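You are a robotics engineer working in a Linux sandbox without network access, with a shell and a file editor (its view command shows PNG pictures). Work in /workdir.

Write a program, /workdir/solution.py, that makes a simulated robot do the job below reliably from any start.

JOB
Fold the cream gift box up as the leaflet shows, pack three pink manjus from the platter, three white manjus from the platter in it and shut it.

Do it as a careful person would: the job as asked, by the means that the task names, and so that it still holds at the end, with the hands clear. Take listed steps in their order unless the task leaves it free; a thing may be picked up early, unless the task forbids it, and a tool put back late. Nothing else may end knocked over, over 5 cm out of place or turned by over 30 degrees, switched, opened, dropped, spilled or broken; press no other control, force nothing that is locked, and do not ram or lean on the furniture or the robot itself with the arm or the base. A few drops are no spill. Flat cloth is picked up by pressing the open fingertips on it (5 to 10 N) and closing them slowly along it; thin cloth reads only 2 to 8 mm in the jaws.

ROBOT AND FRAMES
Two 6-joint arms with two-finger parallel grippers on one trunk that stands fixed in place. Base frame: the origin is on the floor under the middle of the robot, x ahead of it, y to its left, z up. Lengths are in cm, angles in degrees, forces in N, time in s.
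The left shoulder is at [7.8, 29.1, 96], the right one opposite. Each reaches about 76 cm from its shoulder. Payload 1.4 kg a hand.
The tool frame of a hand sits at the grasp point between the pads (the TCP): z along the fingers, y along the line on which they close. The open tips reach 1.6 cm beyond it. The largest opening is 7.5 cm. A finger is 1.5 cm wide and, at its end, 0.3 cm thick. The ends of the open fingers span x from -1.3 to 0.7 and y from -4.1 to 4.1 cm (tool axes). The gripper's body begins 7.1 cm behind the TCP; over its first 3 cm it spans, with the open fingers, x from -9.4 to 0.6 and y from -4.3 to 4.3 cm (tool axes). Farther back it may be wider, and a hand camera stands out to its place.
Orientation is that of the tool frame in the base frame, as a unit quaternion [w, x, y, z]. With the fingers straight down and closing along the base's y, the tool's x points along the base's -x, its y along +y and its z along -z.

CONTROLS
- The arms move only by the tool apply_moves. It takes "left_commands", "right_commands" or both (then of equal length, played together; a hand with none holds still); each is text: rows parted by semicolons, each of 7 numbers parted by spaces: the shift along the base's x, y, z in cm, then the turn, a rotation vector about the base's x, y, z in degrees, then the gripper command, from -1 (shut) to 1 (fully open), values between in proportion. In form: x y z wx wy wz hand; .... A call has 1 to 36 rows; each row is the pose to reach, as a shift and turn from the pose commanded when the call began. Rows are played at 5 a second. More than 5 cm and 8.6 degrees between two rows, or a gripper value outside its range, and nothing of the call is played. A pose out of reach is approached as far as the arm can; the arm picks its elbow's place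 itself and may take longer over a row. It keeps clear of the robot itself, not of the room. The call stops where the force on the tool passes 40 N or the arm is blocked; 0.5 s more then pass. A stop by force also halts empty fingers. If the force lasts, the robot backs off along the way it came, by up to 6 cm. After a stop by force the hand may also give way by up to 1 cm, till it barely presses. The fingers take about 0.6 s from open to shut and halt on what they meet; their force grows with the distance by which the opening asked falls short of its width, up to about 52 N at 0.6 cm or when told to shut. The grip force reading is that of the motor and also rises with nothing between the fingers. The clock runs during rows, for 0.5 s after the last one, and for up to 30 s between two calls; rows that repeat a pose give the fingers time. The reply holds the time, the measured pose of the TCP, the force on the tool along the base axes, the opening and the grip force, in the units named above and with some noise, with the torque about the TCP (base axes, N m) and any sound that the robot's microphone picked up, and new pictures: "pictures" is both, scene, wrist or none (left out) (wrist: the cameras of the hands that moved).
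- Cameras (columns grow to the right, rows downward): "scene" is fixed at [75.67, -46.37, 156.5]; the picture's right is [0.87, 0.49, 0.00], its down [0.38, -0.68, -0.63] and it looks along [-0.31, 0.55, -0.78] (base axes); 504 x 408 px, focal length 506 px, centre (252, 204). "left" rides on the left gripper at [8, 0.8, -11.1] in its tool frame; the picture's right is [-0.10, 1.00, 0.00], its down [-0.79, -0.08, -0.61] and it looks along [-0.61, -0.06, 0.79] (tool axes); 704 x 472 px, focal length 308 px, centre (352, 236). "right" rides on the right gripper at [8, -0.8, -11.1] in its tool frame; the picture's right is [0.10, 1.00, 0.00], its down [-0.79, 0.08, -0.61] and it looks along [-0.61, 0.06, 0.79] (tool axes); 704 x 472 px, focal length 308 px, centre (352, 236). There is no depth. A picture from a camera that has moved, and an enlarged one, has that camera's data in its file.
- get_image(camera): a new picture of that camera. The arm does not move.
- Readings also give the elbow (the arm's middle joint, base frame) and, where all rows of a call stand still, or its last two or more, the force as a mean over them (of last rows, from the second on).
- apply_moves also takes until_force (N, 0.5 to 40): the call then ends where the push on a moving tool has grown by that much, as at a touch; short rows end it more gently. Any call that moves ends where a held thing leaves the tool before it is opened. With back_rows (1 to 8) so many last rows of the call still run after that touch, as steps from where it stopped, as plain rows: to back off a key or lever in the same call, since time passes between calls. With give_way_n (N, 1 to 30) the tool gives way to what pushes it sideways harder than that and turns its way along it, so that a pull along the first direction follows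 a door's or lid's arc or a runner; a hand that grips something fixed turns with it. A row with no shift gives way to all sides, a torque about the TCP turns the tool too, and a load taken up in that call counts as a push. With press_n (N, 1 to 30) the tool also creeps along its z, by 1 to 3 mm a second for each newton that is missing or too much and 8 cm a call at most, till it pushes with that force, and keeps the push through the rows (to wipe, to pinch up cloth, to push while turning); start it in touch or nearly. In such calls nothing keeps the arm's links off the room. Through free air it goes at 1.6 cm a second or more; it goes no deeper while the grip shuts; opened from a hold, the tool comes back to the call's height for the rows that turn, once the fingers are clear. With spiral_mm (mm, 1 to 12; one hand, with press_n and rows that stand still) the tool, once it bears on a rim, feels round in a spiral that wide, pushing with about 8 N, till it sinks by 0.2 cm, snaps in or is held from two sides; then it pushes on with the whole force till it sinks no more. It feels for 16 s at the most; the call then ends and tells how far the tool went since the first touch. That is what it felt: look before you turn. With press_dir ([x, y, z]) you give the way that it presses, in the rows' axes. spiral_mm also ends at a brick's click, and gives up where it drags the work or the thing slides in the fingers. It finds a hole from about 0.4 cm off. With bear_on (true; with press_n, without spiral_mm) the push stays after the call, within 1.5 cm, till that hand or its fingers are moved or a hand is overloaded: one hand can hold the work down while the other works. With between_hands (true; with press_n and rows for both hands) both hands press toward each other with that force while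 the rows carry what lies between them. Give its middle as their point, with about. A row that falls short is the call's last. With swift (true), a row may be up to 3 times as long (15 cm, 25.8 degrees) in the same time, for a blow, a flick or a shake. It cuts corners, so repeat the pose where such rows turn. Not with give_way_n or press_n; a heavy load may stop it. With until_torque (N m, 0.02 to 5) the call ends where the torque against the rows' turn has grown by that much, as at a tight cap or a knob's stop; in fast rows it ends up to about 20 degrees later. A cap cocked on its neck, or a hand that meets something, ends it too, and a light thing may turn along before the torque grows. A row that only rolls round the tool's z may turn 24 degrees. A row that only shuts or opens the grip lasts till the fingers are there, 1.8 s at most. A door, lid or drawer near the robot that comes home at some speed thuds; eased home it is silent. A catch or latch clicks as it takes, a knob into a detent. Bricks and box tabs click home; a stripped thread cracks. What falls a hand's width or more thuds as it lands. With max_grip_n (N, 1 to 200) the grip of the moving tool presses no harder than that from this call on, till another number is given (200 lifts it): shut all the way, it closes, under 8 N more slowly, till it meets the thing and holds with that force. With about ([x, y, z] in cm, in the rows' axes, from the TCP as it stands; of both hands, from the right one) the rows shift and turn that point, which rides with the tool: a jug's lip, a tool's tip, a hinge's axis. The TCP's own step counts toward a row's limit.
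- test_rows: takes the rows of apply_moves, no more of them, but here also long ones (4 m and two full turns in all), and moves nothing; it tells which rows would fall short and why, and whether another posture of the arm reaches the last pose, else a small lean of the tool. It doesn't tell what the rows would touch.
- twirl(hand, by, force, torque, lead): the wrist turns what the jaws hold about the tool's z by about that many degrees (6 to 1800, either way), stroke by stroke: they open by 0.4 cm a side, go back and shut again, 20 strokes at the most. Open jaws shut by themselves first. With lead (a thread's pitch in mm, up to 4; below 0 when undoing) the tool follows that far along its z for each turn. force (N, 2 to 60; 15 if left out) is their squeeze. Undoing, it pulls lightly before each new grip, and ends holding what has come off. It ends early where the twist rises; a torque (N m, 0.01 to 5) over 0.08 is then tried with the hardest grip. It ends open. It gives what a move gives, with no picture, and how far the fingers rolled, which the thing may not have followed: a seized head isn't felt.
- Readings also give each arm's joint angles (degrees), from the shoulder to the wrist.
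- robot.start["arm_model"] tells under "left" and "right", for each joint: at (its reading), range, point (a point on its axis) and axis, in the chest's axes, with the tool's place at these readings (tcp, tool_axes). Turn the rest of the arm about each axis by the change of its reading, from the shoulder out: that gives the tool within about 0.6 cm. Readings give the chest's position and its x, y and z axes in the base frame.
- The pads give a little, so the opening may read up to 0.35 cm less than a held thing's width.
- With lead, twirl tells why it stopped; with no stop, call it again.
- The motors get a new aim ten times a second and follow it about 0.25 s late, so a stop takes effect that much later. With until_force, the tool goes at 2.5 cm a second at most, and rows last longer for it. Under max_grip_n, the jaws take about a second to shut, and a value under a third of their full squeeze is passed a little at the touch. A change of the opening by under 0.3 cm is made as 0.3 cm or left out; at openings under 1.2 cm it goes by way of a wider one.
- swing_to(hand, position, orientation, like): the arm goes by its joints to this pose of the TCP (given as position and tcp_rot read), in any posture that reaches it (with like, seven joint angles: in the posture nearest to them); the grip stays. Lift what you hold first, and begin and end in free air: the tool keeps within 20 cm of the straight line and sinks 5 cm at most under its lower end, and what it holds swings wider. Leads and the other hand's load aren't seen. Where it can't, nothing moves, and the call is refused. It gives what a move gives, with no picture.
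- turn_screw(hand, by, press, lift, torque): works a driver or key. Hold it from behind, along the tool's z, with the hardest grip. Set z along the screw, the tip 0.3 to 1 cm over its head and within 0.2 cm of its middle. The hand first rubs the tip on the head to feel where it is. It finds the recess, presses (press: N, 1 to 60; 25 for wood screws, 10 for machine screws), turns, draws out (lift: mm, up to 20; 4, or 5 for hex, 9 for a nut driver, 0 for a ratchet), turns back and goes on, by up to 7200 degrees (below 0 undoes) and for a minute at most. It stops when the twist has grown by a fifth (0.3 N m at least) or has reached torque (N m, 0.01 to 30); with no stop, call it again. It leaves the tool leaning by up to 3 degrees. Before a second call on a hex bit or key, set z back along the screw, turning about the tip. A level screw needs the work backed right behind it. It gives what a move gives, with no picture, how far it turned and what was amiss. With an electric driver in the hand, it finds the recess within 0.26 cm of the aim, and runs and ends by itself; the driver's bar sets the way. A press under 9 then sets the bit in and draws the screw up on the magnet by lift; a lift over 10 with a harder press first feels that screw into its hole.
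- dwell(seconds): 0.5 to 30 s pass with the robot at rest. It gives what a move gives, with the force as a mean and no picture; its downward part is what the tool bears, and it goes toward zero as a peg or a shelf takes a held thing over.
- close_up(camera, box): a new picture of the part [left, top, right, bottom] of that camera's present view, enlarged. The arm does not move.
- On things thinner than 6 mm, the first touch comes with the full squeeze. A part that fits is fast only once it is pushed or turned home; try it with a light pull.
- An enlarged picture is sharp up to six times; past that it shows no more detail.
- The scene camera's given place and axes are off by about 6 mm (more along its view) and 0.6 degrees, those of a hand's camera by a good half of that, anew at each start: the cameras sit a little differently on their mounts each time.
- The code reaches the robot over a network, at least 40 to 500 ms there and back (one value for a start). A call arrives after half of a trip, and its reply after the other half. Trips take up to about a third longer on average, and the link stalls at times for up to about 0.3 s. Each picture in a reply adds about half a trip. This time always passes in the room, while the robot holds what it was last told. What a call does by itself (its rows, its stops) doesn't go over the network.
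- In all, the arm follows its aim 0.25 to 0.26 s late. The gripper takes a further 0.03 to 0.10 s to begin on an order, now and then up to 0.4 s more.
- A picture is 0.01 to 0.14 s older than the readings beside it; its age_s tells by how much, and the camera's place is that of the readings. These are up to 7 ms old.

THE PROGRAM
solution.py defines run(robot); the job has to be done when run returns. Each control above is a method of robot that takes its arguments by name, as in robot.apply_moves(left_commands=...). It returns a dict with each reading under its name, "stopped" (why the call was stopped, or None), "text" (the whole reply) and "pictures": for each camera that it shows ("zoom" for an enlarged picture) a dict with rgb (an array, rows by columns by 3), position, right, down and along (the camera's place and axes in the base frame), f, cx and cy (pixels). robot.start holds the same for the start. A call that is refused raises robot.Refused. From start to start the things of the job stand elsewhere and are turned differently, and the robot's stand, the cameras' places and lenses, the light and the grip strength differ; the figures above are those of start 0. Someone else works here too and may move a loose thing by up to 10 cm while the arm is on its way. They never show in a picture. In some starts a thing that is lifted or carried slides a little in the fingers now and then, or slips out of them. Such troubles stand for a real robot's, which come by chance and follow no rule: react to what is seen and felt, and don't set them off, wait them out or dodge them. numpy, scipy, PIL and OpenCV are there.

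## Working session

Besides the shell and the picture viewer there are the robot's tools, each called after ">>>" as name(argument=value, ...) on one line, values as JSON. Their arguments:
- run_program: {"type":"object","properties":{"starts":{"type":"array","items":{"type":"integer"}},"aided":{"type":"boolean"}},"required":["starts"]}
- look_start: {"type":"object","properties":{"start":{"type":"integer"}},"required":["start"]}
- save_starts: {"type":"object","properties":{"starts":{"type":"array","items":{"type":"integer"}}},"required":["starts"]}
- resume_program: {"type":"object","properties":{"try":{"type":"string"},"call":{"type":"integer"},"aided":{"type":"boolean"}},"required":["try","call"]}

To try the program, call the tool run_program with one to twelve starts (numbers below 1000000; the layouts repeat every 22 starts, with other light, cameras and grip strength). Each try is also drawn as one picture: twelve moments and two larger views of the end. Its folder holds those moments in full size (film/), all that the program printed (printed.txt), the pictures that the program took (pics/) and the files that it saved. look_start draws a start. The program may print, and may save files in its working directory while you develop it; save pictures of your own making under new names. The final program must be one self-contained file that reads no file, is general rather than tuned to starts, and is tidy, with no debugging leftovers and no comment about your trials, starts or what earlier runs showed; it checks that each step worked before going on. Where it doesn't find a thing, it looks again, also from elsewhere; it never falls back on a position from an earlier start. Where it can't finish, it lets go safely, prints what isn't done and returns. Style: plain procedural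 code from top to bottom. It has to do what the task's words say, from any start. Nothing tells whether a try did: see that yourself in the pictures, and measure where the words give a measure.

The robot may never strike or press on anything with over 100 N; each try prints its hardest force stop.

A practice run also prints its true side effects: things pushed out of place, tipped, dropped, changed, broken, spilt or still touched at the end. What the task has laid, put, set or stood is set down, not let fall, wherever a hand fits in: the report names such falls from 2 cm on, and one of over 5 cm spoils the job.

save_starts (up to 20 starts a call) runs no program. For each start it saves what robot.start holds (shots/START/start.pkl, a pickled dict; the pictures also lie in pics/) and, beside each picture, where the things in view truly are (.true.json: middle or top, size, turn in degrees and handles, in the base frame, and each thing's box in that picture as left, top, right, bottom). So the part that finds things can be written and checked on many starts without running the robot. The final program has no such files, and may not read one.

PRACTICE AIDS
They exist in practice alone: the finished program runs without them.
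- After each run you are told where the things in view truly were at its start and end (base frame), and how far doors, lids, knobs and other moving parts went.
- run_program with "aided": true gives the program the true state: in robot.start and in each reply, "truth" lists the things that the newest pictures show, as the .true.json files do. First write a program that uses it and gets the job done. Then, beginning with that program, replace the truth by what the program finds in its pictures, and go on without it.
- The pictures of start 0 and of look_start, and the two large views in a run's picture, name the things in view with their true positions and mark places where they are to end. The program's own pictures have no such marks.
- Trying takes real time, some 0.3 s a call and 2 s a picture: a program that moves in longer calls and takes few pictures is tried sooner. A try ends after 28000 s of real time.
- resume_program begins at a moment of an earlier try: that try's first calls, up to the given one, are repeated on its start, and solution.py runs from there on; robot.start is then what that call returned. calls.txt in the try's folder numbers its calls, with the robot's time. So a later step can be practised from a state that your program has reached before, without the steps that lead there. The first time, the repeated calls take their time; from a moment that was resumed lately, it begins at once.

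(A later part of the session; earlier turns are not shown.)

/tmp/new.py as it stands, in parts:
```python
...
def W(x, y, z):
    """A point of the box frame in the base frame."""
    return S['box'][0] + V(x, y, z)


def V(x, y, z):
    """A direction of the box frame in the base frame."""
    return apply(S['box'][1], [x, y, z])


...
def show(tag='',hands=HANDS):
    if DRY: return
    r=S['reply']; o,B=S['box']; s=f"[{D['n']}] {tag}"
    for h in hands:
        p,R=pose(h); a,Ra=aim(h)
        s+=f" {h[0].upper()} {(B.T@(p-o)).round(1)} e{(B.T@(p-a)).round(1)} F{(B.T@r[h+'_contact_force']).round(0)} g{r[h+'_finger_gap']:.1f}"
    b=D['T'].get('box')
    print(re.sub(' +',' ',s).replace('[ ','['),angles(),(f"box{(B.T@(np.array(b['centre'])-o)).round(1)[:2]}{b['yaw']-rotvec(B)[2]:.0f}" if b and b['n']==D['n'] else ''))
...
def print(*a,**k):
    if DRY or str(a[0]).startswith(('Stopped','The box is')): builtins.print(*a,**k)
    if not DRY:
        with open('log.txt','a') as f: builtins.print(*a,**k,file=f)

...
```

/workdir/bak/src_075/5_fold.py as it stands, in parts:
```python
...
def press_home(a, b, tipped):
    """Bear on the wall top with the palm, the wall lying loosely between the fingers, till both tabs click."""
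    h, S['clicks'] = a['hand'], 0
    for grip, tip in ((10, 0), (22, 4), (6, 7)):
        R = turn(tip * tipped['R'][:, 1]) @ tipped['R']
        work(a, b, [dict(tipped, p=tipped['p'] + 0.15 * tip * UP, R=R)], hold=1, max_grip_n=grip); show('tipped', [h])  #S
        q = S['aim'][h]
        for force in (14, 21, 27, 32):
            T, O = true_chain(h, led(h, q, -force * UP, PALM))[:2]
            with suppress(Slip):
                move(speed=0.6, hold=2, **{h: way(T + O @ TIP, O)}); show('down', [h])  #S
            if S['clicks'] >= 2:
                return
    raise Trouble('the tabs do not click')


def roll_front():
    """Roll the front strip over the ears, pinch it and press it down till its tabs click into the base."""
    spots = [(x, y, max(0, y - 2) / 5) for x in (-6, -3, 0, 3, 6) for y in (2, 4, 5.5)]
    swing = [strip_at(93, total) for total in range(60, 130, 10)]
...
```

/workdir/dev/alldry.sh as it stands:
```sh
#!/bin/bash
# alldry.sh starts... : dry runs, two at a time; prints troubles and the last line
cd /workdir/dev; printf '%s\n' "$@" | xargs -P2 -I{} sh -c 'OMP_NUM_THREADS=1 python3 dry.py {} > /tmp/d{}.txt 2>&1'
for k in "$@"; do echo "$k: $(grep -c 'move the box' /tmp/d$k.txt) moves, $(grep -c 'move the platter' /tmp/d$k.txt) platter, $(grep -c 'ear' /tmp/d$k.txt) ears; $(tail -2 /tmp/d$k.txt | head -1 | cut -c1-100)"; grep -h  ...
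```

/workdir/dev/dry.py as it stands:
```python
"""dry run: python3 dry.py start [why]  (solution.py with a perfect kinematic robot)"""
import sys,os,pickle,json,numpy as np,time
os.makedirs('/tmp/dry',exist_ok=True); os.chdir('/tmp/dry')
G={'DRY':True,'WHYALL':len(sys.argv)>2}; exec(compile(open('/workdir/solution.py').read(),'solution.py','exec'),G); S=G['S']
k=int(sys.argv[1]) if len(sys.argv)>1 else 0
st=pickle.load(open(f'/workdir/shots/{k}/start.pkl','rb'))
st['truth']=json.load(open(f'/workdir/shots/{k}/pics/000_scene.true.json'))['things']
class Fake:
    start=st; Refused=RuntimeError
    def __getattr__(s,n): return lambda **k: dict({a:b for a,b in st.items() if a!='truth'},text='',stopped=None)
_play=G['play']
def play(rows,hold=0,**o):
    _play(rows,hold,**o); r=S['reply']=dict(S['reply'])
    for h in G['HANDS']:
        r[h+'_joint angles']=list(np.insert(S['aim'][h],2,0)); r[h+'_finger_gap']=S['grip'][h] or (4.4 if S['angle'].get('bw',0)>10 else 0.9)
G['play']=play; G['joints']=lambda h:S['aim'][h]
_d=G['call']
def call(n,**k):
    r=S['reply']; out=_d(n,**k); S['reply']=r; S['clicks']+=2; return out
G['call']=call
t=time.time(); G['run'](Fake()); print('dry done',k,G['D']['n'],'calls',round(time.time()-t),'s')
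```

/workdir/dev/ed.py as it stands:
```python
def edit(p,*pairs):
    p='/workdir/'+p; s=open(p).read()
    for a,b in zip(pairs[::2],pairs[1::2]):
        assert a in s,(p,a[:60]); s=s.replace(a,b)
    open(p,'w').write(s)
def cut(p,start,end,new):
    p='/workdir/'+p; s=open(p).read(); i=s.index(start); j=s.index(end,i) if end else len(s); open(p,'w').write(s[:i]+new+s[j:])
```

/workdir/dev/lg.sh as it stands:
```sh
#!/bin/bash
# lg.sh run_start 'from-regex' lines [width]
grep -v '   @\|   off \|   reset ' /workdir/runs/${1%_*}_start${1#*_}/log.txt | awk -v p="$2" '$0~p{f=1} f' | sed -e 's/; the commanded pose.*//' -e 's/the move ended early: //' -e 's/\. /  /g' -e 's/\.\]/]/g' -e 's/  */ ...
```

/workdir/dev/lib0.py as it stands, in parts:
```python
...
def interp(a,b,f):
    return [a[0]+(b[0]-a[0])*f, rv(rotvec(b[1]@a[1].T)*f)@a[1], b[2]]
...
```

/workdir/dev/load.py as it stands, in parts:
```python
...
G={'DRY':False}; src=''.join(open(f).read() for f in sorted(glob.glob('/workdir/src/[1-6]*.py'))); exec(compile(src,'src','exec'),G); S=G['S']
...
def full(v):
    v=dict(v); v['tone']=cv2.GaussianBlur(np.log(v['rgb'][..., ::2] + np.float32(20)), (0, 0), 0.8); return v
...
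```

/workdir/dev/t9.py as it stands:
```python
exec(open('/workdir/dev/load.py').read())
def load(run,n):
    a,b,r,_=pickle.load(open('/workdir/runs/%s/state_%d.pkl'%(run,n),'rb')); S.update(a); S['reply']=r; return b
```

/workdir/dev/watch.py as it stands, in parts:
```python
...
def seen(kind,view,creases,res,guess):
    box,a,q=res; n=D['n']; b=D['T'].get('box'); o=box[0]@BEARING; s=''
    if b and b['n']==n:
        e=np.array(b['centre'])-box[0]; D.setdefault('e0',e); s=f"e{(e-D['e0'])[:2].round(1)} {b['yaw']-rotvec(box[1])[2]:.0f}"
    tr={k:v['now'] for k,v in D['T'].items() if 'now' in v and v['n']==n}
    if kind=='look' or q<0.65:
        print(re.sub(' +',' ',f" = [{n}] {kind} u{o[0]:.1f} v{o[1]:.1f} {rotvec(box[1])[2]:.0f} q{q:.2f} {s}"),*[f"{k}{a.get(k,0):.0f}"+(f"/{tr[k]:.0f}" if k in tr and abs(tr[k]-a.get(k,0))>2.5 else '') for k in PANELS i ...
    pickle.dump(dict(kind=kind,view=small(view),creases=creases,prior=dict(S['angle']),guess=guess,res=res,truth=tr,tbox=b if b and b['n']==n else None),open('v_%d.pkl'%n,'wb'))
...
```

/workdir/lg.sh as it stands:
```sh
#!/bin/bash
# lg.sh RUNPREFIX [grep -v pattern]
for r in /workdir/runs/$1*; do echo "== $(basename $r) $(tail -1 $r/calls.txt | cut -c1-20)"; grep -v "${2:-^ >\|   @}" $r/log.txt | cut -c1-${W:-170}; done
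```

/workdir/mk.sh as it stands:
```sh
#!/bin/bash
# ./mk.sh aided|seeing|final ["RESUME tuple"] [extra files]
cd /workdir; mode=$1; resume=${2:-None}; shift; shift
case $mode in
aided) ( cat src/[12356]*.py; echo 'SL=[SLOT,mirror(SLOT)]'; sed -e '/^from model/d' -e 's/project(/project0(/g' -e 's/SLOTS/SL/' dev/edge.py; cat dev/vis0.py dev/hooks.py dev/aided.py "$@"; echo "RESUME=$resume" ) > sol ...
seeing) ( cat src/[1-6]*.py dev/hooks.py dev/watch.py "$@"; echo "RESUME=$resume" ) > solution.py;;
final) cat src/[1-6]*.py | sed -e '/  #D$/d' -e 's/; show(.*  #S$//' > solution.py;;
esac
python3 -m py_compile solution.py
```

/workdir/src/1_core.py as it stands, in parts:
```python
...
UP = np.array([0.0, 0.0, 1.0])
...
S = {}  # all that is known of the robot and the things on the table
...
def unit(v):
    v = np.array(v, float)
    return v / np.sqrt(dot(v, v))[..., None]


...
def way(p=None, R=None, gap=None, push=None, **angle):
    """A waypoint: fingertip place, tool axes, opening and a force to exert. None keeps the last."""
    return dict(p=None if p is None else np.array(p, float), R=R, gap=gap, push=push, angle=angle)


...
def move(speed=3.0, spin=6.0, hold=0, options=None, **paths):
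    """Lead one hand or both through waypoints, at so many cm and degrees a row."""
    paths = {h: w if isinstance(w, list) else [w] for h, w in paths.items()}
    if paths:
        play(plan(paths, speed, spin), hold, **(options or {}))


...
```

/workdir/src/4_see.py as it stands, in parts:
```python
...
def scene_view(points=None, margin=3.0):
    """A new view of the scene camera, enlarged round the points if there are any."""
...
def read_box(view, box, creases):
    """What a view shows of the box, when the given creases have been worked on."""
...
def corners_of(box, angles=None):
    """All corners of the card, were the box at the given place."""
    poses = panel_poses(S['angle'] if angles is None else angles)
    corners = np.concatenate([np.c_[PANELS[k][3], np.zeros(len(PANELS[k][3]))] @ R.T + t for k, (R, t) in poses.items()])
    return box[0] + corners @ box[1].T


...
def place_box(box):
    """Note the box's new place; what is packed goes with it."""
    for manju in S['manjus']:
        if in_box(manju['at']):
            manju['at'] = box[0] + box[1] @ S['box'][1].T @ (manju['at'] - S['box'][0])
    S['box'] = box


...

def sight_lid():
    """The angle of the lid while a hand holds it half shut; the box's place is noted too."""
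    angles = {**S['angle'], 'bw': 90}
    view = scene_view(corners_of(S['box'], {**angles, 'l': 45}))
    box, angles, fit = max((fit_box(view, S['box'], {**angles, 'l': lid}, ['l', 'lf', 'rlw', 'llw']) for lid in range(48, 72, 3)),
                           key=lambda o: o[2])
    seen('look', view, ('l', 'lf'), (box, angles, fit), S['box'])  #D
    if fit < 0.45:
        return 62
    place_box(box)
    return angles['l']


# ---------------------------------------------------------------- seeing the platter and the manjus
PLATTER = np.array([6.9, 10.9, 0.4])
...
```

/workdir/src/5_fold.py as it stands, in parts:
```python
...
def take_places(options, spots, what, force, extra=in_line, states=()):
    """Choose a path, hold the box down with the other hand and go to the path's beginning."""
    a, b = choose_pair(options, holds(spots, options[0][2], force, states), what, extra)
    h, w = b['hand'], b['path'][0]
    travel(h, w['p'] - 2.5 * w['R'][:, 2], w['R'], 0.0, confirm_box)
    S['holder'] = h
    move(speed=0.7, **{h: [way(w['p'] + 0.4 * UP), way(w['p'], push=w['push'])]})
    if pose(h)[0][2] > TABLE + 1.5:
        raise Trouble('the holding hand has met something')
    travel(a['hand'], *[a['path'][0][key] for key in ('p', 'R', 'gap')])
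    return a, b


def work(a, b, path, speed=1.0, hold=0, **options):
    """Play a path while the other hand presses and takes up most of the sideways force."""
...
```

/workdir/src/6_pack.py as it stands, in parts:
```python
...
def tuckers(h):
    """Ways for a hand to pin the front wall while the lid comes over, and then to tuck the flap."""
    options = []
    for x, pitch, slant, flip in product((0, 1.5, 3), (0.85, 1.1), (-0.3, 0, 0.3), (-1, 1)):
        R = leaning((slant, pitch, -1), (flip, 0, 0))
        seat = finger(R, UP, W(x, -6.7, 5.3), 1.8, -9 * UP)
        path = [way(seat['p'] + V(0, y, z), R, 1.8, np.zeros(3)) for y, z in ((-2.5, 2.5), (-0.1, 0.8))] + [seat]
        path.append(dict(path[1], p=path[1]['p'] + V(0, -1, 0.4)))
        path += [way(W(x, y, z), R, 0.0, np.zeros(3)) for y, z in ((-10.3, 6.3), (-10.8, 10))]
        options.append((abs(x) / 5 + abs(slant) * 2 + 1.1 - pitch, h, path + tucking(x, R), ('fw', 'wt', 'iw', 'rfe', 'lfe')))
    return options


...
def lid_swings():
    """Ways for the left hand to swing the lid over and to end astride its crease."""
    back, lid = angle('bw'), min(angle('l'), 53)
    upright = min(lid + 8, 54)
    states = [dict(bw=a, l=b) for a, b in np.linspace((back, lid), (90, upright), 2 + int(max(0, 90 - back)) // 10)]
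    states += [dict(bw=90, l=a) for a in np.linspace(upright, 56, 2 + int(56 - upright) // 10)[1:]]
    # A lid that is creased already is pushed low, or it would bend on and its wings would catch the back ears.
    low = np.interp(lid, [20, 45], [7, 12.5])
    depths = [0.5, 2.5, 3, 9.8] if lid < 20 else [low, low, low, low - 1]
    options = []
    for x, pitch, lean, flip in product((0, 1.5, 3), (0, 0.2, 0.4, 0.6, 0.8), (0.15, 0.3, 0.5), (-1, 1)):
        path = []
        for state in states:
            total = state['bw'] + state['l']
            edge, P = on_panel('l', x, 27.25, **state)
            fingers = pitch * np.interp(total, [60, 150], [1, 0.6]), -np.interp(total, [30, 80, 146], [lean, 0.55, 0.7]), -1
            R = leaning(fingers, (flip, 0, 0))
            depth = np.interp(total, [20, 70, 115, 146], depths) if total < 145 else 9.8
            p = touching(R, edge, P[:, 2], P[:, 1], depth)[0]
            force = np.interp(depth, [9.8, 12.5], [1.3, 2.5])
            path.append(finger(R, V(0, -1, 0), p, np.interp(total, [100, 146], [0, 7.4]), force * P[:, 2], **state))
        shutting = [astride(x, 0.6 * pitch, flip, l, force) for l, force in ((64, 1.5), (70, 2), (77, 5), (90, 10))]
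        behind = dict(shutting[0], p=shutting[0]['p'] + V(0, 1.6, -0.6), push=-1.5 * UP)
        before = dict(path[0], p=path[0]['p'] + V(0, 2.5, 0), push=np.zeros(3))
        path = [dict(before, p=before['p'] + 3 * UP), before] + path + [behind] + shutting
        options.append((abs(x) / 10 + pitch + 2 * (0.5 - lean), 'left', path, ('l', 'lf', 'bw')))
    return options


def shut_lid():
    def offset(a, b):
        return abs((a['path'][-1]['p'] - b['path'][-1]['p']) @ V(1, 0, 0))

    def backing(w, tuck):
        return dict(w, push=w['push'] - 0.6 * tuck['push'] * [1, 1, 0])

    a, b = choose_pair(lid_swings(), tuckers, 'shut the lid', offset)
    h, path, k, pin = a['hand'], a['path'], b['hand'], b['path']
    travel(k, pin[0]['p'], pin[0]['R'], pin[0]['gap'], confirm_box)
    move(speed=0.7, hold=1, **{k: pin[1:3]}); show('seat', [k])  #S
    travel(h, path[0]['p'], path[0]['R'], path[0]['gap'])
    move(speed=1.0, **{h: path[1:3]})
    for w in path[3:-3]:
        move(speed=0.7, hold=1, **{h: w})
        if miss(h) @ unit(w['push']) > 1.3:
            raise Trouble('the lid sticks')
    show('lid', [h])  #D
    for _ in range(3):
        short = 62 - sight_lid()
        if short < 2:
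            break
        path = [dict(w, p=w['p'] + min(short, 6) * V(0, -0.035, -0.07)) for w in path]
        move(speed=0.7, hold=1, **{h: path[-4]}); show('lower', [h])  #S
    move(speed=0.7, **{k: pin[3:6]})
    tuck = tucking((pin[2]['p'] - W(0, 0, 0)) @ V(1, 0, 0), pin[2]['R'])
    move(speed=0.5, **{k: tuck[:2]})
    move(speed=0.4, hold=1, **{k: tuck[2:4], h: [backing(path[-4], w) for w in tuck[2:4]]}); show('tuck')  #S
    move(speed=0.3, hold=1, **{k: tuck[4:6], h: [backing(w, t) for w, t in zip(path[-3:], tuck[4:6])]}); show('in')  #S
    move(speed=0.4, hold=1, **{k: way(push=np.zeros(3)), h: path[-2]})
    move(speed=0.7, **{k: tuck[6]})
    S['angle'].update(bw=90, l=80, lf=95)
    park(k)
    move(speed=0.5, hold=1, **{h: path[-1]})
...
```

>>> resume_program(try="082_start35", call=520, aided=true)

```text
start 35: the program ran to its end; ended at 1551 s after 65 calls; force stops 0; side effects: none; picture: runs/087_start35/film.png
truly, at the start (base frame, cm): cream gift box middle [38.2, 16.0, 72.1], turned -45.0 degrees; pink manju middle [59.6, 4.5, 74.2], turned -45.0 degrees; cream gift box inside top [38.3, 16.1, 72.3], turned -45.0 degrees; pink manju middle [54.1, -1.1, 74.2], turned -45.0 degrees; pink manju middle [48.6, -6.6, 74.2], turned -45.0 degrees; white manju middle [59.8, -6.7, 74.2], turned -45.0 degrees; white manju middle [54.2, -12.2, 74.2], turned -45.0 degrees; white manju middle [65.3, -1.2, 74.2], turned -45.0 degrees; cream gift box front wall middle [30.9, 8.8, 72.1], turned to -0.0 degrees (shut 90.0, open 0.0); cream gift box wall top middle [28.9, 6.8, 72.1], turned to -0.0 degrees (shut 90.0, open 0.0); cream gift box left front ear middle [22.0, 17.8, 72.1], turned to -0.0 degrees (shut 90.0, open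 0.0); cream gift box left side middle [29.3, 25.1, 72.1], turned to 0.0 degrees (shut 90.0, open 0.0); cream gift box inner wall middle [26.9, 4.8, 72.1], turned to -0.0 degrees (shut 90.0, open 0.0); cream gift box back wall middle [45.5, 23.2, 72.1], turned to -0.0 degrees (shut 90.0, open 0.0); cream gift box right front ear middle [39.8, -0.2, 72.1], turned to -0.0 degrees (shut 90.0, open 0.0); cream gift box left back ear middle [36.5, 32.2, 72.1], turned to 0.0 degrees (shut 90.0, open 0.0)
truly, at the end (base frame, cm): cream gift box middle [37.4, 8.7, 72.1], turned -45.0 degrees; pink manju middle [35.5, 6.6, 73.7], turned -21.0 degrees; cream gift box inside top [37.6, 8.8, 72.3], turned -45.0 degrees; pink manju middle [39.6, 2.3, 73.7], turned -113.0 degrees; pink manju middle [31.0, 10.8, 73.7], turned -18.0 degrees; white manju middle [40.2, 11.1, 73.7], turned -14.0 degrees; white manju middle [35.6, 15.5, 73.7], turned 20.0 degrees; white manju middle [44.4, 6.9, 73.7], turned -42.0 degrees; cream gift box left lid wing middle [38.7, 23.4, 83.5], turned to 92.7 degrees (shut 90.0, open 0.0); cream gift box left back ear middle [37.5, 19.0, 74.7], turned to 90.1 degrees (shut 90.0, open 0.0); cream gift box lid flap middle [46.9, 18.1, 91.1], turned to 60.0 degrees (shut 90.0, open 0.0); cream gift box left side middle [30.3, 15.8, 74.7], turned to 90.4 degrees (shut 90.0, open 0.0); cream gift box lid middle [46.7, 17.9, 82.7], turned to 29.7 degrees (shut 90.0, open 0.0); cream gift box back wall middle [44.2, 15.3, 74.0], turned to 45.5 degrees (shut 90.0, open 0.0); cream gift box left front ear middle [27.2, 8.6, 74.7], turned to 89.6 degrees (shut 90.0, open 0.0); cream gift box right lid wing middle [52.2, 9.8, 83.5], turned to 94.1 degrees (shut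 90.0, open 0.0)
truly, parts that move: cream gift box front wall turns from 90 (shut) to 0 (open) degrees: -0 at the start, -0 to 90.6 on the way, 89.5 at the end; cream gift box wall top turns from 90 (shut) to 0 (open) degrees: -0 at the start, -0 to 82.5 on the way, 80.3 at the end; cream gift box left front ear turns from 90 (shut) to 0 (open) degrees: -0 at the start, -9 to 149.6 on the way, 89.6 at the end; cream gift box left side turns from 90 (shut) to 0 (open) degrees: 0 at the start, 0 to 138.9 on the way, 90.4 at the end; cream gift box inner wall turns from 90 (shut) to 0 (open) degrees: -0 at the start, -0 to 123.6 on the way, 98.8 at the end; cream gift box back wall turns from 90 (shut) to 0 (open) degrees: -0 at the start, -1.2 to 90.5 on the way, 45.5 at the end; cream gift box right front ear turns from 90 (shut) to 0 (open) degrees: -0 at the start, -13.3 to 148.1 on the way, 89.6 at the end; cream gift box left back ear turns from 90 (shut) to 0 (open) degrees: 0 at the start, -9 to 153.8 on the way, 90.1 at the end
Stopped: could not shut the lid. Not done: shut the box.
```

```bash
cd /workdir; dev/lg.sh 086_31 '' 10 150; dev/lg.sh 087_35 '' 24 170
```

```text
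 > fold the tuck flap l c0.0 lf7.0 p[0 29 3] z[-0 -0.1] r c0.7 lbe1.2 p[-3 18 0] z[-0.1 0.4] ap1.2
 # 264 stopped in row 25 (right hand): the arm was blocked (hand on something outside)
[264] slow STOP R [-3.7 17.6 0.2] e[0 0 0] F[3 -5 1] g0.0 ls=89 lbe=91 rbe=91 box[0.9 0.3]1
[270] other ok R [-3.9 16.4 -1.1] e[-0.9 -1.1 -1.4] F[-1 -0 20] g0.0 box[0.9 0.3]1
 # 279 stopped in row 2 (right hand): the arm was blocked (hand on something outside)
[279] calls STOP R [-3.6 17.8 0.1] e[0 0 0] F[2 -3 4] g0.0 box[0.8 0.4]1
 # 285 stopped in row 10 (right hand): the arm was blocked (hand on something outside)
[285] plain STOP R [-3.5 17.4 0.2] e[0 0 0] F[3 -5 2] g0.0 box[0.9 0.3]1
 > shut the lid l c0.8 leaflet-0.1 p[-0 28 11] z[0.6 -0.4] r c0.9 robot0.4 p[0 -10 7] z[-0.2 0.6] ap0.0
[524] seat R [-0 -7.6 4 ] e[-0 -0.2 -0.7] F[-0 1 8] g1.8 fw=90 wt=80 lfe=90 ls=90 iw=99 rfe=90 rs=90 rbe=90 box[1.2 0.6]0
[540] lid L [-0.1 5.6 6.3] e[-0.1 0.7 0.2] F[2 4 1] g7.4 bw=90 lbe=90 l=57 lf=63 box[1.2 0.2]0
 = [541] look u19.3 v32.0 -47 q0.48 e[-0.3 -0.5] 1 bw90 l60/57 lf64
[542] lower L [-0 5.7 6.3] e[-0.1 0.8 0.3] F[-1 5 4] g7.4 box[1.2 0.3]1
 = [543] look u19.3 v31.7 -46 q0.59 e[-0 -0.2] 0 bw90 l59 lf63
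[544] lower L [-0 6 6.2] e[-0.1 0.9 0.5] F[0 6 5] g7.4 box[1.3 0.6]0
 = [545] look u19.3 v31.7 -46 q0.69 e[ 0 -0.2] 0 bw90 l59 lf64
[546] lower L [0 6.1 6.2] e[-0 1 0.7] F[-2 6 6] g7.4 box[1.3 0.7]0
 # 547 stopped in row 5 (right hand): the held thing left the tool
Trying to shut the lid: what was held has left the fingers
 = [558] look u18.7 v30.6 -42 q0.78 e[ 0 -0.1] -0 bw45 l32 lf58
 > move the box l c0.9 manjus1.3 p[10 -1 7] z[0 0.3] 
[564] moved L [11.1 0.6 3.1] e[-0.3 -0 -0.3] F[-5 -1 -1] g0.2 rlw=94 box[1.9 1.8]-3
 = [567] look u19.4 v31.8 -45 q0.79 e[-0 -0] -0
Trying to shut the lid: no room to shut the lid
 = [569] look u19.4 v31.8 -45 q0.80 e[-0 -0.1] -0 bw46 l30 lf59
 > move the box l c0.9 manjus1.3 p[10 -1 7] z[-0 0.3] 
[575] moved L [10.2 0.1 3 ] e[-0.6 -0.1 -0.4] F[-4 1 -1] g0.2 rs=89 box[0.9 0.8]-0
 = [578] look u19.2 v31.9 -45 q0.80 e[-0.1 -0 ] 0
Trying to shut the lid: no room to shut the lid
 = [580] look u19.2 v31.9 -45 q0.80 e[-0.1 -0 ] 0 bw46 l30 lf59
Trying to shut the lid: no room to shut the lid
 = [582] look u19.2 v31.9 -45 q0.80 e[-0.1 -0 ] 0 bw46 l30 lf59
```

```bash
cd /workdir; python3 - <<'E'
import pickle,cv2,numpy as np
d=pickle.load(open('/workdir/runs/087_start35/v_545.pkl','rb')); print(d['truth'],d['res'][1])
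cv2.imwrite('/workdir/view/a.png',cv2.resize(d['view']['rgb'],None,fx=1.6,fy=1.6,interpolation=cv2.INTER_CUBIC)[...,::-1])
E
```

```text
{'fw': 89.5, 'wt': 80.3, 'iw': 98.8, 'bw': 90.5, 'rfe': 89.6, 'lbe': 90.1, 'l': 56.7, 'lf': 62.9} {'ls': 90, 'rs': 90, 'lbe': np.float64(90.5137912695842), 'rbe': np.float64(90.28460638302244), 'rfe': 90, 'lfe': 90, 'fw': 90, 'wt': 80, 'iw': 100, 'lf': np.float64(63.705481572276945), 'rlw': np.float64(94.9159736152874), 'llw': np.float64(94.82359088374746), 'bw': 90, 'l': np.float64(58.61993344388599)}
```

View /workdir/view/a.png

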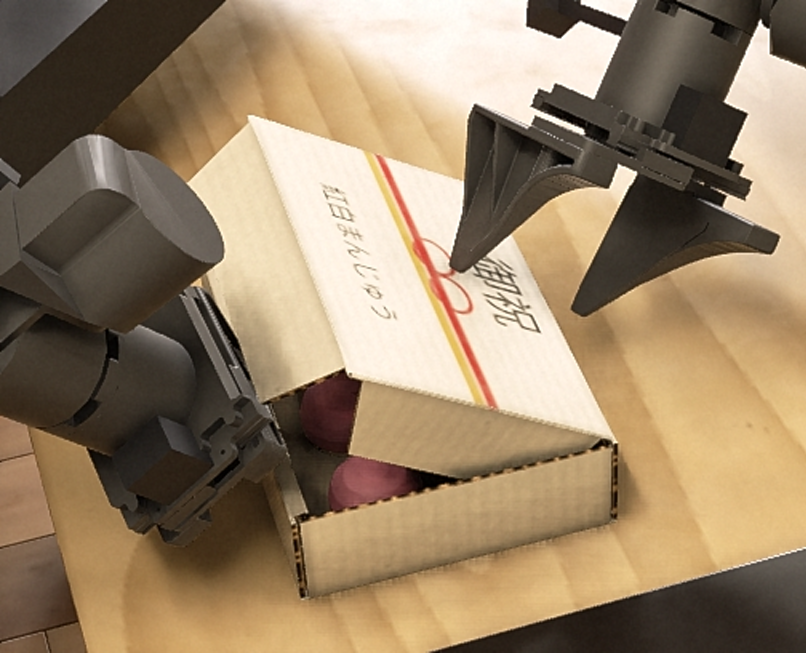

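```bash
cd /workdir
cat > /tmp/e.py <<'E'
from ed import *
edit('src/5_fold.py',"way(w['p'], push=w['push'])]})","way(w['p'], push=6 * unit(w['push']))]})",
'"""Choose a path, hold the box down with the other hand and go to the path\'s beginning."""','"""Choose a path, set the other hand lightly on the box and go to the path\'s beginning."""')
edit('src/6_pack.py','''    for _ in range(3):
        short = 62 - sight_lid()
        if short < 2:
            break
        path = [dict(w, p=w['p'] + min(short, 6) * V(0, -0.035, -0.07)) for w in path]
        move(speed=0.7, hold=1, **{h: path[-4]}); show('lower', [h])  #S
    move(speed=0.7, **{k: pin[3:6]})
''','''    with suppress(Slip):
        move(speed=0.7, **{k: [way(gap=2.4, push=np.zeros(3)), pin[3]]})
    move(speed=0.7, **{k: pin[3:6], h: path[-4]}); show('free', [h])  #S
    for _ in range(3):
        short = 63 - sight_lid()
        if short < 2.5:
            break
        path = [dict(w, p=w['p'] - 0.08 * min(short, 6) * UP) for w in path]
        move(speed=0.7, hold=1, **{h: path[-4]}); show('lower', [h])  #S
''',"path.append(dict(path[1], p=path[1]['p'] + V(0, -1, 0.4)))","path.append(dict(path[1], p=path[1]['p'] + V(0, -1, 0.4), gap=2.4))")
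E
cd dev; PYTHONPATH=. python3 /tmp/e.py; cat > /tmp/t.py <<'E'
exec(open('/workdir/dev/t9.py').read())
import time
from collections import Counter
for n in (541,543,545):
    d=pickle.load(open('/workdir/runs/087_start35/v_%d.pkl'%n,'rb')); load('082_start35',520); S['angle'].update(bw=90,l=61); t=time.time()
    box,a,q=G['read_box'](full(d['view']),S['box'],('l',)); print(((box[0]-S['box'][0])@box[1]),G['rotvec'](box[1]@S['box'][1].T)[2],'l %.1f/%.1f lf %.0f bw %.0f q%.2f'%(a['l'],d['truth']['l'],a['lf'],a['bw'],q),time.time()-t)
for bw,l in ((25,0),(46,30),(51,52),(48,42),(35,15)):
    load('082_start35',564); S['angle'].update(bw=bw,l=l,lf=58); c=Counter(); best={}
    for cost,h,path,touch in G['lid_swings']():
        G['WHY'][0]=(0,'reach'); r,_=G['rate'](h,path,touch); k=G['WHY'][0][1]; c[k]+=1; best[k]=max(best.get(k,-99),r)
    print(bw,l,*[f'{k} n{n} {best[k]:.1f};' for k,n in c.most_common(6)])
E
python3 /tmp/t.py
```

```text
[ 0.01 -0.45  0.  ] 0.05481440384967735 l 56.2/56.7 lf 63 bw 92 q0.69 1.1093413829803467
[-0.01 -0.47  0.  ] -0.009351538757362218 l 56.6/56.7 lf 63 bw 91 q0.71 1.037045955657959
[-0.06 -0.47  0.  ] -0.08529751206376693 l 56.8/56.7 lf 63 bw 91 q0.67 1.0104479789733887
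25 0 reach n71 -99.0; lf n10 2.7; rbe n6 1.9; leaflet n3 0.6;
46 30 reach n59 -99.0; lf n31 -0.4;
51 52 reach n57 -99.0; rbe n24 2.7; manjus n9 2.7;
48 42 reach n57 -99.0; l n33 0.1;
35 15 reach n70 -99.0; rbe n10 2.2; lf n7 2.6; manjus n3 2.7;
```

```bash
cd /workdir; cat > /tmp/e.py <<'E'
from ed import *
edit('src/6_pack.py','''    low = np.interp(lid, [20, 45], [7, 12.5])
    depths = [0.5, 2.5, 3, 9.8] if lid < 20 else [low, low, low, low - 1]
''','''    depths = ([20, 70, 115, 146], [0.5, 2.5, 3, 9.8]) if lid < 12 else ([20, 80, 105, 144, 146], [0.5, 2.5, 12.5, 12, 9.8])
''','''            depth = np.interp(total, [20, 70, 115, 146], depths) if total < 145 else 9.8
''','''            depth = np.interp(total, *depths)
''')
cut('src/4_see.py','def sight_lid','# ---------------------------------------------------------------- seeing the platter','''def sight_lid(expected):
    """The angle of the lid while a hand holds it half shut; the box's place is noted too."""
    S['angle'].update(bw=90, l=expected)
    view = scene_view(corners_of(S['box']))
    box, angles, fit = read_box(view, S['box'], ('l',))
    seen('look', view, ('l',), (box, angles, fit), S['box'])  #D
    if fit < 0.5:
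        return expected
    place_box(box)
    return angles['l']


''')
edit('src/6_pack.py','63 - sight_lid()','63 - sight_lid(62)')
edit('dev/watch.py','def sight_lid():','def sight_lid(e):')
E
cd dev; PYTHONPATH=. python3 /tmp/e.py; sed -i '4,6d' /tmp/t.py; sed -i 's/(35,15))/(35,15),(40,22),(30,8))/' /tmp/t.py; python3 /tmp/t.py; cd ..; ./mk.sh seeing "[('082_start31',260,2),('082_start35',520,7),('082_start35',564,7),('082_start30',338,3),('082_start43',412,4)]"
```

```text
25 0 reach n71 -99.0; lf n10 2.7; rbe n6 1.9; leaflet n3 0.6;
46 30 reach n71 -99.0; lf n10 2.1; rbe n9 1.9;
51 52 reach n57 -99.0; rbe n24 2.7; manjus n9 2.7;
48 42 reach n63 -99.0; rbe n15 1.9; l n12 2.2;
35 15 reach n71 -99.0; lf n10 2.6; rbe n9 1.9;
40 22 reach n70 -99.0; rbe n10 1.9; lf n6 2.0; l n4 2.4;
30 8 reach n70 -99.0; lf n9 2.4; rbe n9 2.2; manjus n2 2.7;
```

>>> resume_program(try="082_start35", call=520, aided=true)

```text
start 35: the program ran to its end; ended at 1512 s after 41 calls; force stops 0; side effects: none; picture: runs/088_start35/film.png
truly, at the start (base frame, cm): cream gift box middle [38.2, 16.0, 72.1], turned -45.0 degrees; pink manju middle [59.6, 4.5, 74.2], turned -45.0 degrees; cream gift box inside top [38.3, 16.1, 72.3], turned -45.0 degrees; pink manju middle [54.1, -1.1, 74.2], turned -45.0 degrees; pink manju middle [48.6, -6.6, 74.2], turned -45.0 degrees; white manju middle [59.8, -6.7, 74.2], turned -45.0 degrees; white manju middle [54.2, -12.2, 74.2], turned -45.0 degrees; white manju middle [65.3, -1.2, 74.2], turned -45.0 degrees; cream gift box front wall middle [30.9, 8.8, 72.1], turned to -0.0 degrees (shut 90.0, open 0.0); cream gift box wall top middle [28.9, 6.8, 72.1], turned to -0.0 degrees (shut 90.0, open 0.0); cream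 gift box left front ear middle [22.0, 17.8, 72.1], turned to -0.0 degrees (shut 90.0, open 0.0); cream gift box left side middle [29.3, 25.1, 72.1], turned to 0.0 degrees (shut 90.0, open 0.0); cream gift box inner wall middle [26.9, 4.8, 72.1], turned to -0.0 degrees (shut 90.0, open 0.0); cream gift box back wall middle [45.5, 23.2, 72.1], turned to -0.0 degrees (shut 90.0, open 0.0); cream gift box right front ear middle [39.8, -0.2, 72.1], turned to -0.0 degrees (shut 90.0, open 0.0); cream gift box left back ear middle [36.5, 32.2, 72.1], turned to 0.0 degrees (shut 90.0, open 0.0)
truly, at the end (base frame, cm): cream gift box middle [37.6, 8.4, 72.1], turned -45.0 degrees; cream gift box left lid wing middle [31.1, 15.6, 75.0], turned to 92.3 degrees (shut 90.0, open 0.0); cream gift box left side middle [30.4, 15.6, 74.7], turned to 90.4 degrees (shut 90.0, open 0.0); cream gift box back wall middle [43.1, 13.9, 74.7], turned to 87.7 degrees (shut 90.0, open 0.0); cream gift box lid middle [38.1, 8.9, 76.9], turned to 94.8 degrees (shut 90.0, open 0.0)
truly, parts that move: cream gift box front wall turns from 90 (shut) to 0 (open) degrees: -0 at the start, -0 to 89.6 on the way, 89.5 at the end; cream gift box wall top turns from 90 (shut) to 0 (open) degrees: -0 at the start, -0 to 80.4 on the way, 80.3 at the end; cream gift box left front ear turns from 90 (shut) to 0 (open) degrees: -0 at the start, -0 to -0 on the way, -0 at the end; cream gift box left side turns from 90 (shut) to 0 (open) degrees: 0 at the start, 0 to 90.4 on the way, 90.4 at the end; cream gift box inner wall turns from 90 (shut) to 0 (open) degrees: -0 at the start, -0 to 98.8 on the way, 98.8 at the end; cream gift box back wall turns from 90 (shut) to 0 (open) degrees: -0 at the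 start, -0 to 90.5 on the way, 87.7 at the end; cream gift box right front ear turns from 90 (shut) to 0 (open) degrees: -0 at the start, -0 to 89.6 on the way, 89.6 at the end; cream gift box left back ear turns from 90 (shut) to 0 (open) degrees: 0 at the start, 0 to 90.1 on the way, 89.5 at the end
The box is folded, packed and shut.
```

>>> resume_program(try="082_start35", call=564, aided=true)

```text
start 35: the program ran to its end; ended at 1605 s after 32 calls; force stops 0; side effects: none; picture: runs/089_start35/film.png
truly, at the start (base frame, cm): cream gift box middle [38.2, 16.0, 72.1], turned -45.0 degrees; pink manju middle [59.6, 4.5, 74.2], turned -45.0 degrees; cream gift box inside top [38.3, 16.1, 72.3], turned -45.0 degrees; pink manju middle [54.1, -1.1, 74.2], turned -45.0 degrees; pink manju middle [48.6, -6.6, 74.2], turned -45.0 degrees; white manju middle [59.8, -6.7, 74.2], turned -45.0 degrees; white manju middle [54.2, -12.2, 74.2], turned -45.0 degrees; white manju middle [65.3, -1.2, 74.2], turned -45.0 degrees; cream gift box front wall middle [30.9, 8.8, 72.1], turned to -0.0 degrees (shut 90.0, open 0.0); cream gift box wall top middle [28.9, 6.8, 72.1], turned to -0.0 degrees (shut 90.0, open 0.0); cream gift box left front ear middle [22.0, 17.8, 72.1], turned to -0.0 degrees (shut 90.0, open 0.0); cream gift box left side middle [29.3, 25.1, 72.1], turned to 0.0 degrees (shut 90.0, open 0.0); cream gift box inner wall middle [26.9, 4.8, 72.1], turned to -0.0 degrees (shut 90.0, open 0.0); cream gift box back wall middle [45.5, 23.2, 72.1], turned to -0.0 degrees (shut 90.0, open 0.0); cream gift box right front ear middle [39.8, -0.2, 72.1], turned to -0.0 degrees (shut 90.0, open 0.0); cream gift box left back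 ear middle [36.5, 32.2, 72.1], turned to 0.0 degrees (shut 90.0, open 0.0)
truly, at the end (base frame, cm): cream gift box middle [37.5, 8.3, 72.1], turned -45.0 degrees; cream gift box left lid wing middle [31.0, 15.4, 75.2], turned to 91.9 degrees (shut 90.0, open 0.0); cream gift box left side middle [30.3, 15.5, 74.7], turned to 90.3 degrees (shut 90.0, open 0.0); cream gift box back wall middle [43.0, 13.8, 74.7], turned to 87.6 degrees (shut 90.0, open 0.0); cream gift box lid middle [38.0, 8.8, 77.1], turned to 93.3 degrees (shut 90.0, open 0.0)
truly, parts that move: cream gift box front wall turns from 90 (shut) to 0 (open) degrees: -0 at the start, -0 to 90.5 on the way, 89.5 at the end; cream gift box wall top turns from 90 (shut) to 0 (open) degrees: -0 at the start, -0 to 80.4 on the way, 80.1 at the end; cream gift box left front ear turns from 90 (shut) to 0 (open) degrees: -0 at the start, -0 to -0 on the way, -0 at the end; cream gift box left side turns from 90 (shut) to 0 (open) degrees: 0 at the start, 0 to 90.4 on the way, 90.3 at the end; cream gift box inner wall turns from 90 (shut) to 0 (open) degrees: -0 at the start, -0 to 99 on the way, 99 at the end; cream gift box back wall turns from 90 (shut) to 0 (open) degrees: -0 at the start, -0 to 90.5 on the way, 87.6 at the end; cream gift box right front ear turns from 90 (shut) to 0 (open) degrees: -0 at the start, -0 to 90.3 on the way, 89.6 at the end; cream gift box left back ear turns from 90 (shut) to 0 (open) degrees: 0 at the start, 0 to 90.2 on the way, 89.6 at the end
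The box is folded, packed and shut.
```

```bash
cd /workdir; dev/lg.sh 088_35 '' 14 170; dev/lg.sh 089_35 '' 14 170
```

```text
 > shut the lid l c0.8 leaflet-0.1 p[-0 28 11] z[0.6 -0.4] r c0.9 robot0.4 p[0 -10 7] z[-0.2 0.6] ap0.0
[524] seat R [-0.1 -7.5 4 ] e[-0.1 -0.1 -0.8] F[-0 1 8] g1.8 fw=90 wt=80 ls=90 iw=99 rfe=90 lbe=90 rs=90 rbe=90 box[1.2 0.7]0
[540] lid L [0 5.6 6.4] e[0 0.7 0.2] F[1 4 1] g7.4 bw=90 l=57 lf=63 box[1.2 0.2]0
[542] free L [0 5.3 6.5] e[0 0.5 0.3] F[1 4 -0] g7.4 lf=58 box[ 1.2 -0.1]0
 = [543] look u19.4 v31.4 -46 q0.65 e[-0.1 -0.1] -0 rbe93/90 l56 rlw93 lf60
[544] lower L [-0 5.8 6 ] e[-0 0.1 0.3] F[-1 2 3] g7.4 l=60 box[1.2 0.6]-0
 = [545] look u19.4 v31.2 -46 q0.67 e[ 0 -0.2] -0 rbe93/90 l59 rlw93 lf61/58
[546] lower L [0 5.7 5.7] e[-0 -0.1 0.3] F[-0 1 2] g7.4 l=63 box[1.3 0.7]-0
 = [547] look u19.4 v31.3 -46 q0.67 e[ 0 -0.2] 0 rbe84/90 l63 lf60
[549] tuck L [-0.2 5.2 5.3] e[-0.2 -0.6 -0.1] F[-0 2 3] g7.4 R [0.1 -5.7 7.9] e[0.1 -0.6 -0.8] F[1 -7 2] g0.0 bw=86 l=77 lf=98 box[1.3 1 ]0
[550] in L [-0.4 5 4.5] e[-0.4 -0.4 -0.2] F[2 4 2] g7.4 R [0.1 -6 5.5] e[0.1 -0.3 -0.6] F[-0 -2 0] g0.0 bw=87 l=89 lf=90 box[1.3 1.2]1
[555] press L [-0.8 4.9 4.2] e[-0.8 -0.2 0.3] F[-0 2 14] g7.4 bw=90 llw=92 l=92 lf=88 rlw=94 box[1.3 1.2]1
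 = [560] look u19.5 v31.8 -45 q0.71 e[-0 -0.1] 0 rbe93 bw88 l95 rlw77 llw36/92 lf99
The box is folded, packed and shut.
 > shut the lid l c0.3 rbe1.4 p[1 13 10] z[0.1 -0.5] r c0.9 robot0.0 p[1 -10 7] z[-0.2 0.7] ap0.1
[568] seat R [1.4 -7.7 4.3] e[-0.1 -0.4 -0.4] F[1 -6 14] g1.9 fw=90 wt=80 ls=90 iw=99 bw=51 rfe=90 rs=90 rbe=88 box[1.1 0.8]0
[577] lid L [1.5 5.6 6 ] e[-0 0.7 -0.2] F[2 4 0] g7.4 bw=90 l=64 lf=63 rbe=90 box[1.1 0.8]0
[579] free L [1.5 5.3 5.9] e[0 0.4 -0.3] F[2 4 0] g7.4 fw=90 lbe=90 lf=62 box[1.1 0.8]0
 = [580] look u19.4 v31.8 -45 q0.71 e[-0.1 -0.1] -0 rbe84/90 lbe87/90 l64 lf64
[582] tuck L [1.5 4.9 5.8] e[-0 0.1 -0.4] F[0 3 -1] g7.4 R [1.8 -5.3 8.2] e[0.3 -0.2 -0.5] F[1 -7 2] g0.0 bw=85 l=73 lf=114 box[1.2 0.6]-0
[583] in L [1.4 4.3 5.1] e[-0.1 -0 -0.4] F[2 4 2] g7.4 R [1.7 -6 5.4] e[0.1 -0.3 -0.7] F[0 -3 -0] g0.0 bw=89 l=81 lf=111 box[1.2 0.6]-0
[588] press L [1.1 4.4 4.1] e[-0.4 0.3 -0.6] F[1 2 11] g7.4 bw=90 llw=92 l=93 lf=88 rlw=92 box[1.2 0.6]-0
 = [593] look u19.3 v31.7 -45 q0.63 e[ 0.1 -0.2] 0 lbe81/90 bw88 l95 rlw78 llw36/92 lf94
 = [595] look u19.5 v31.7 -45 q0.73 e[-0.1 -0 ] 0 lbe87 bw88 l93 rlw81 llw37/92 lf96
The box is folded, packed and shut.
```

```bash
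cd /workdir; cat > /tmp/e.py <<'E'
from ed import *
edit('src/6_pack.py','for l, force in ((64, 1.5), (70, 2), (77, 5), (90, 10))]','for l, force in ((58, 1.5), (64, 1.5), (70, 2), (77, 5), (90, 10))]',
'for w in path[3:-3]:','for w in path[3:-4]:',
'''    move(speed=0.7, **{k: pin[3:6], h: path[-4]}); show('free', [h])  #S
    for _ in range(3):
        short = 63 - sight_lid(62)
        if short < 2.5:
            break
        path = [dict(w, p=w['p'] - 0.08 * min(short, 6) * UP) for w in path]
        move(speed=0.7, hold=1, **{h: path[-4]}); show('lower', [h])  #S
''','''    move(speed=0.7, **{k: pin[3:6], h: [path[-5], path[-5], path[-4]]}); show('free', [h])  #S
    for _ in range(4):
        short, slid = 63 - sight_lid(62), W(0, 0, 0) - origin
        if short < 2.5:
            break
        shift, origin = slid if np.linalg.norm(slid) > 0.3 else -0.08 * min(short, 5) * UP, W(0, 0, 0)
        path = [dict(w, p=w['p'] + shift) for w in path]
        move(speed=0.7, hold=1, **{h: path[-4]}); show('lower', [h])  #S
''',"    h, path, k, pin = a['hand'], a['path'], b['hand'], b['path']\n","    h, path, k, pin, origin = a['hand'], a['path'], b['hand'], b['path'], W(0, 0, 0)\n")
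E
cd dev; PYTHONPATH=. python3 /tmp/e.py; cd ..; ./mk.sh seeing "[('082_start30',338,3),('082_start43',412,4)]"
```

```text
(no output)
```

>>> resume_program(try="082_start30", call=338, aided=true)

```text
start 30: the program ran to its end; ended at 1334 s after 155 calls; force stops 0; side effects: none; picture: runs/090_start30/film.png
truly, at the start (base frame, cm): cream gift box middle [44.1, 11.7, 72.1], turned -50.0 degrees; pink manju middle [55.6, -13.6, 74.2], turned -45.0 degrees; cream gift box inside top [44.3, 11.8, 72.3], turned -50.0 degrees; pink manju middle [66.7, -2.6, 74.2], turned -45.0 degrees; pink manju middle [61.2, -8.1, 74.2], turned -45.0 degrees; white manju middle [61.3, -19.3, 74.2], turned -45.0 degrees; white manju middle [72.3, -8.3, 74.2], turned -45.0 degrees; white manju middle [66.8, -13.8, 74.2], turned -45.0 degrees; cream gift box left front ear middle [28.1, 14.7, 72.1], turned to -0.0 degrees (shut 90.0, open 0.0); cream gift box inner wall middle [32.0, 1.3, 72.1], turned to -0.0 degrees (shut 90.0, open 0.0); cream gift box wall top middle [34.2, 3.2, 72.1], turned to -0.0 degrees (shut 90.0, open 0.0); cream gift box front wall middle [36.4, 5.0, 72.1], turned to -0.0 degrees (shut 90.0, open 0.0); cream gift box left side middle [35.9, 21.4, 72.1], turned to 0.0 degrees (shut 90.0, open 0.0); cream gift box right front ear middle [44.6, -4.6, 72.1], turned to -0.0 degrees (shut 90.0, open 0.0); cream gift box left back ear middle [43.6, 27.9, 72.1], turned to 0.0 degrees (shut 90.0, open 0.0); cream gift box right side middle [52.4, 2.0, 72.1], turned to 0.0 degrees (shut 90.0, open 0.0)
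truly, at the end (base frame, cm): cream gift box middle [35.4, 8.6, 72.1], turned -43.0 degrees; cream gift box inside top [35.5, 8.8, 72.3], turned -43.0 degrees; pink manju middle [29.2, 10.6, 73.7], turned 0.0 degrees; pink manju middle [38.2, 11.5, 73.7], turned -12.0 degrees; white manju middle [33.2, 15.4, 73.7], turned 20.0 degrees; white manju middle [38.7, 3.3, 73.7], turned -13.0 degrees; cream gift box left back ear middle [35.1, 19.0, 74.7], turned to 89.5 degrees (shut 90.0, open 0.0); cream gift box left lid wing middle [28.7, 15.4, 75.3], turned to 94.1 degrees (shut 90.0, open 0.0); cream gift box left side middle [28.0, 15.5, 74.7], turned to 90.6 degrees (shut 90.0, open 0.0); cream gift box back wall middle [40.7, 14.3, 74.7], turned to 87.5 degrees (shut 90.0, open 0.0); cream gift box lid middle [35.9, 9.2, 77.3], turned to 92.4 degrees (shut 90.0, open 0.0); cream gift box left front ear middle [25.1, 8.2, 74.7], turned to 89.6 degrees (shut 90.0, open 0.0)
truly, parts that move: cream gift box left front ear turns from 90 (shut) to 0 (open) degrees: -0 at the start, -10.3 to 150.1 on the way, 89.6 at the end; cream gift box inner wall turns from 90 (shut) to 0 (open) degrees: -0 at the start, -0 to 127.2 on the way, 94.8 at the end; cream gift box wall top turns from 90 (shut) to 0 (open) degrees: -0 at the start, -0 to 86.2 on the way, 84.3 at the end; cream gift box front wall turns from 90 (shut) to 0 (open) degrees: -0 at the start, -0 to 90.6 on the way, 89.4 at the end; cream gift box left side turns from 90 (shut) to 0 (open) degrees: 0 at the start, 0 to 139.5 on the way, 90.6 at the end; cream gift box right front ear turns from 90 (shut) to 0 (open) degrees: -0 at the start, -14.8 to 148.3 on the way, 89.6 at the end; cream gift box left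 back ear turns from 90 (shut) to 0 (open) degrees: 0 at the start, -10.2 to 153.5 on the way, 89.5 at the end; cream gift box right side turns from 90 (shut) to 0 (open) degrees: 0 at the start, 0 to 141.7 on the way, 89.5 at the end
The box is folded, packed and shut.
```

```bash
cd /workdir; dev/lg.sh 090_30 '' 80 170 | grep -v 'down\|grip\|\] set' | sed -n '1,9p;20,50p'
```

```text
 > move the platter l c-1.8 manjus-0.1 p[32 19 4] z[0.8 0.3] 
 expect [ 0.92 -3.38 0 ] [ 0.87 -3.39 0 ]
[340] pushed L [32.3 14 0.2] e[-0.1 0.2 -0.1] F[1 3 1] g0.0 rfe=90 rs=90 bw=24 rbe=87 lf=71 rlw=91 box[-0.5 -0.5]-0
 = [343] look u19.3 v31.8 -45 q0.82 e[-0.1 -0.1] -0
 pushed [ 1.38 -3.83 2.17]
 = [345] look u19.3 v31.8 -45 q0.82 e[-0.1 -0.1] -0
 > pack r c0.1 manjus1.9 p[32 -6 7] z[0.1 0.1] r c0.1 iw1.8 p[0 -3 7] z[-0 0.2] 
 food 349 right [0.2] [7]
 = [363] look u19.3 v31.8 -45 q0.83 e[-0.1 -0.1] -0
 food 420 right [0.2] [7]
 = [436] look u19.2 v31.7 -44 q0.84 e[-0.1 -0.1] -1
 > pack r c0.6 platter1.4 p[40 11 7] z[0.4 0.7] r c0.6 rs-0.2 p[6 -2 7] z[0 0.8] 
 food 440 right [1] [4]
 = [455] look u19.6 v31.6 -43 q0.85 e[-0 -0.1] 0
 > shut the lid l c1.0 rbe2.1 p[1 28 10] z[0.6 -0.4] r c1.1 robot2.0 p[2 -10 7] z[-0.2 0.6] ap2.4
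[460] seat R [1.9 -7.7 4.4] e[0.4 -0.3 -0.3] F[1 -5 14] g1.8 fw=90 rfe=91 box[-0.6 -0.1]0
[476] lid L [1.7 5.5 6.5] e[0.2 0.4 0 ] F[2 4 -1] g7.4 bw=90 l=57 rbe=90 box[-0.6 -0.1]0
[478] free L [1.7 5.2 6.1] e[0.2 0.3 -0 ] F[1 2 1] g7.4 fw=90 l=63 box[-0.7 -0.3]0
 = [479] look u19.5 v31.7 -43 q0.69 e[-0 -0] -0 rbe81/90 lbe87/90 wt80/84 iw100/95 l63
[481] tuck L [1.7 4.9 6.1] e[0 0.1 -0.1] F[1 3 -0] g7.5 R [1.6 -5.2 8.3] e[-0 -0.2 -0.4] F[-1 -3 1] g0.0 rfe=90 bw=89 l=67 lf=116 box[-0.6 -0.4]-0
[482] in L [1.7 4.4 5.3] e[0 0 -0.3] F[3 4 3] g7.4 R [1.5 -6.1 5.3] e[-0.1 -0.4 -0.8] F[-0 -1 -1] g0.0 bw=90 l=79 lf=110 box[-0.6 -0.4]-0
[487] press L [0.9 4.5 4.3] e[-0.8 0.3 -0.4] F[1 3 12] g7.4 l=92 box[-0.6 -0.5]-0
 = [492] look u19.5 v31.6 -43 q0.80 e[-0.1 -0.1] -0 rbe90 lbe87 bw88 l92 rlw90 llw40/94 lf117
The box is folded, packed and shut.
```

```bash
cd /workdir; rm -rf bak/src_090; cp -r src bak/src_090; ./mk.sh seeing; dev/alldry.sh 18 6
```

```text
18: 7 moves, 1 platter, 5 ears; The box is folded, packed and shut.
 > fold the tuck flap l c0.0 lf7.0 p[-3. 29. 3.] z[0. -0.1] r c1.6 rbe0.5 p[-0. 17. 0.] z[-0.1 0.6] ap-0.1
6: 6 moves, 0 platter, 5 ears; The box is folded, packed and shut.
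```

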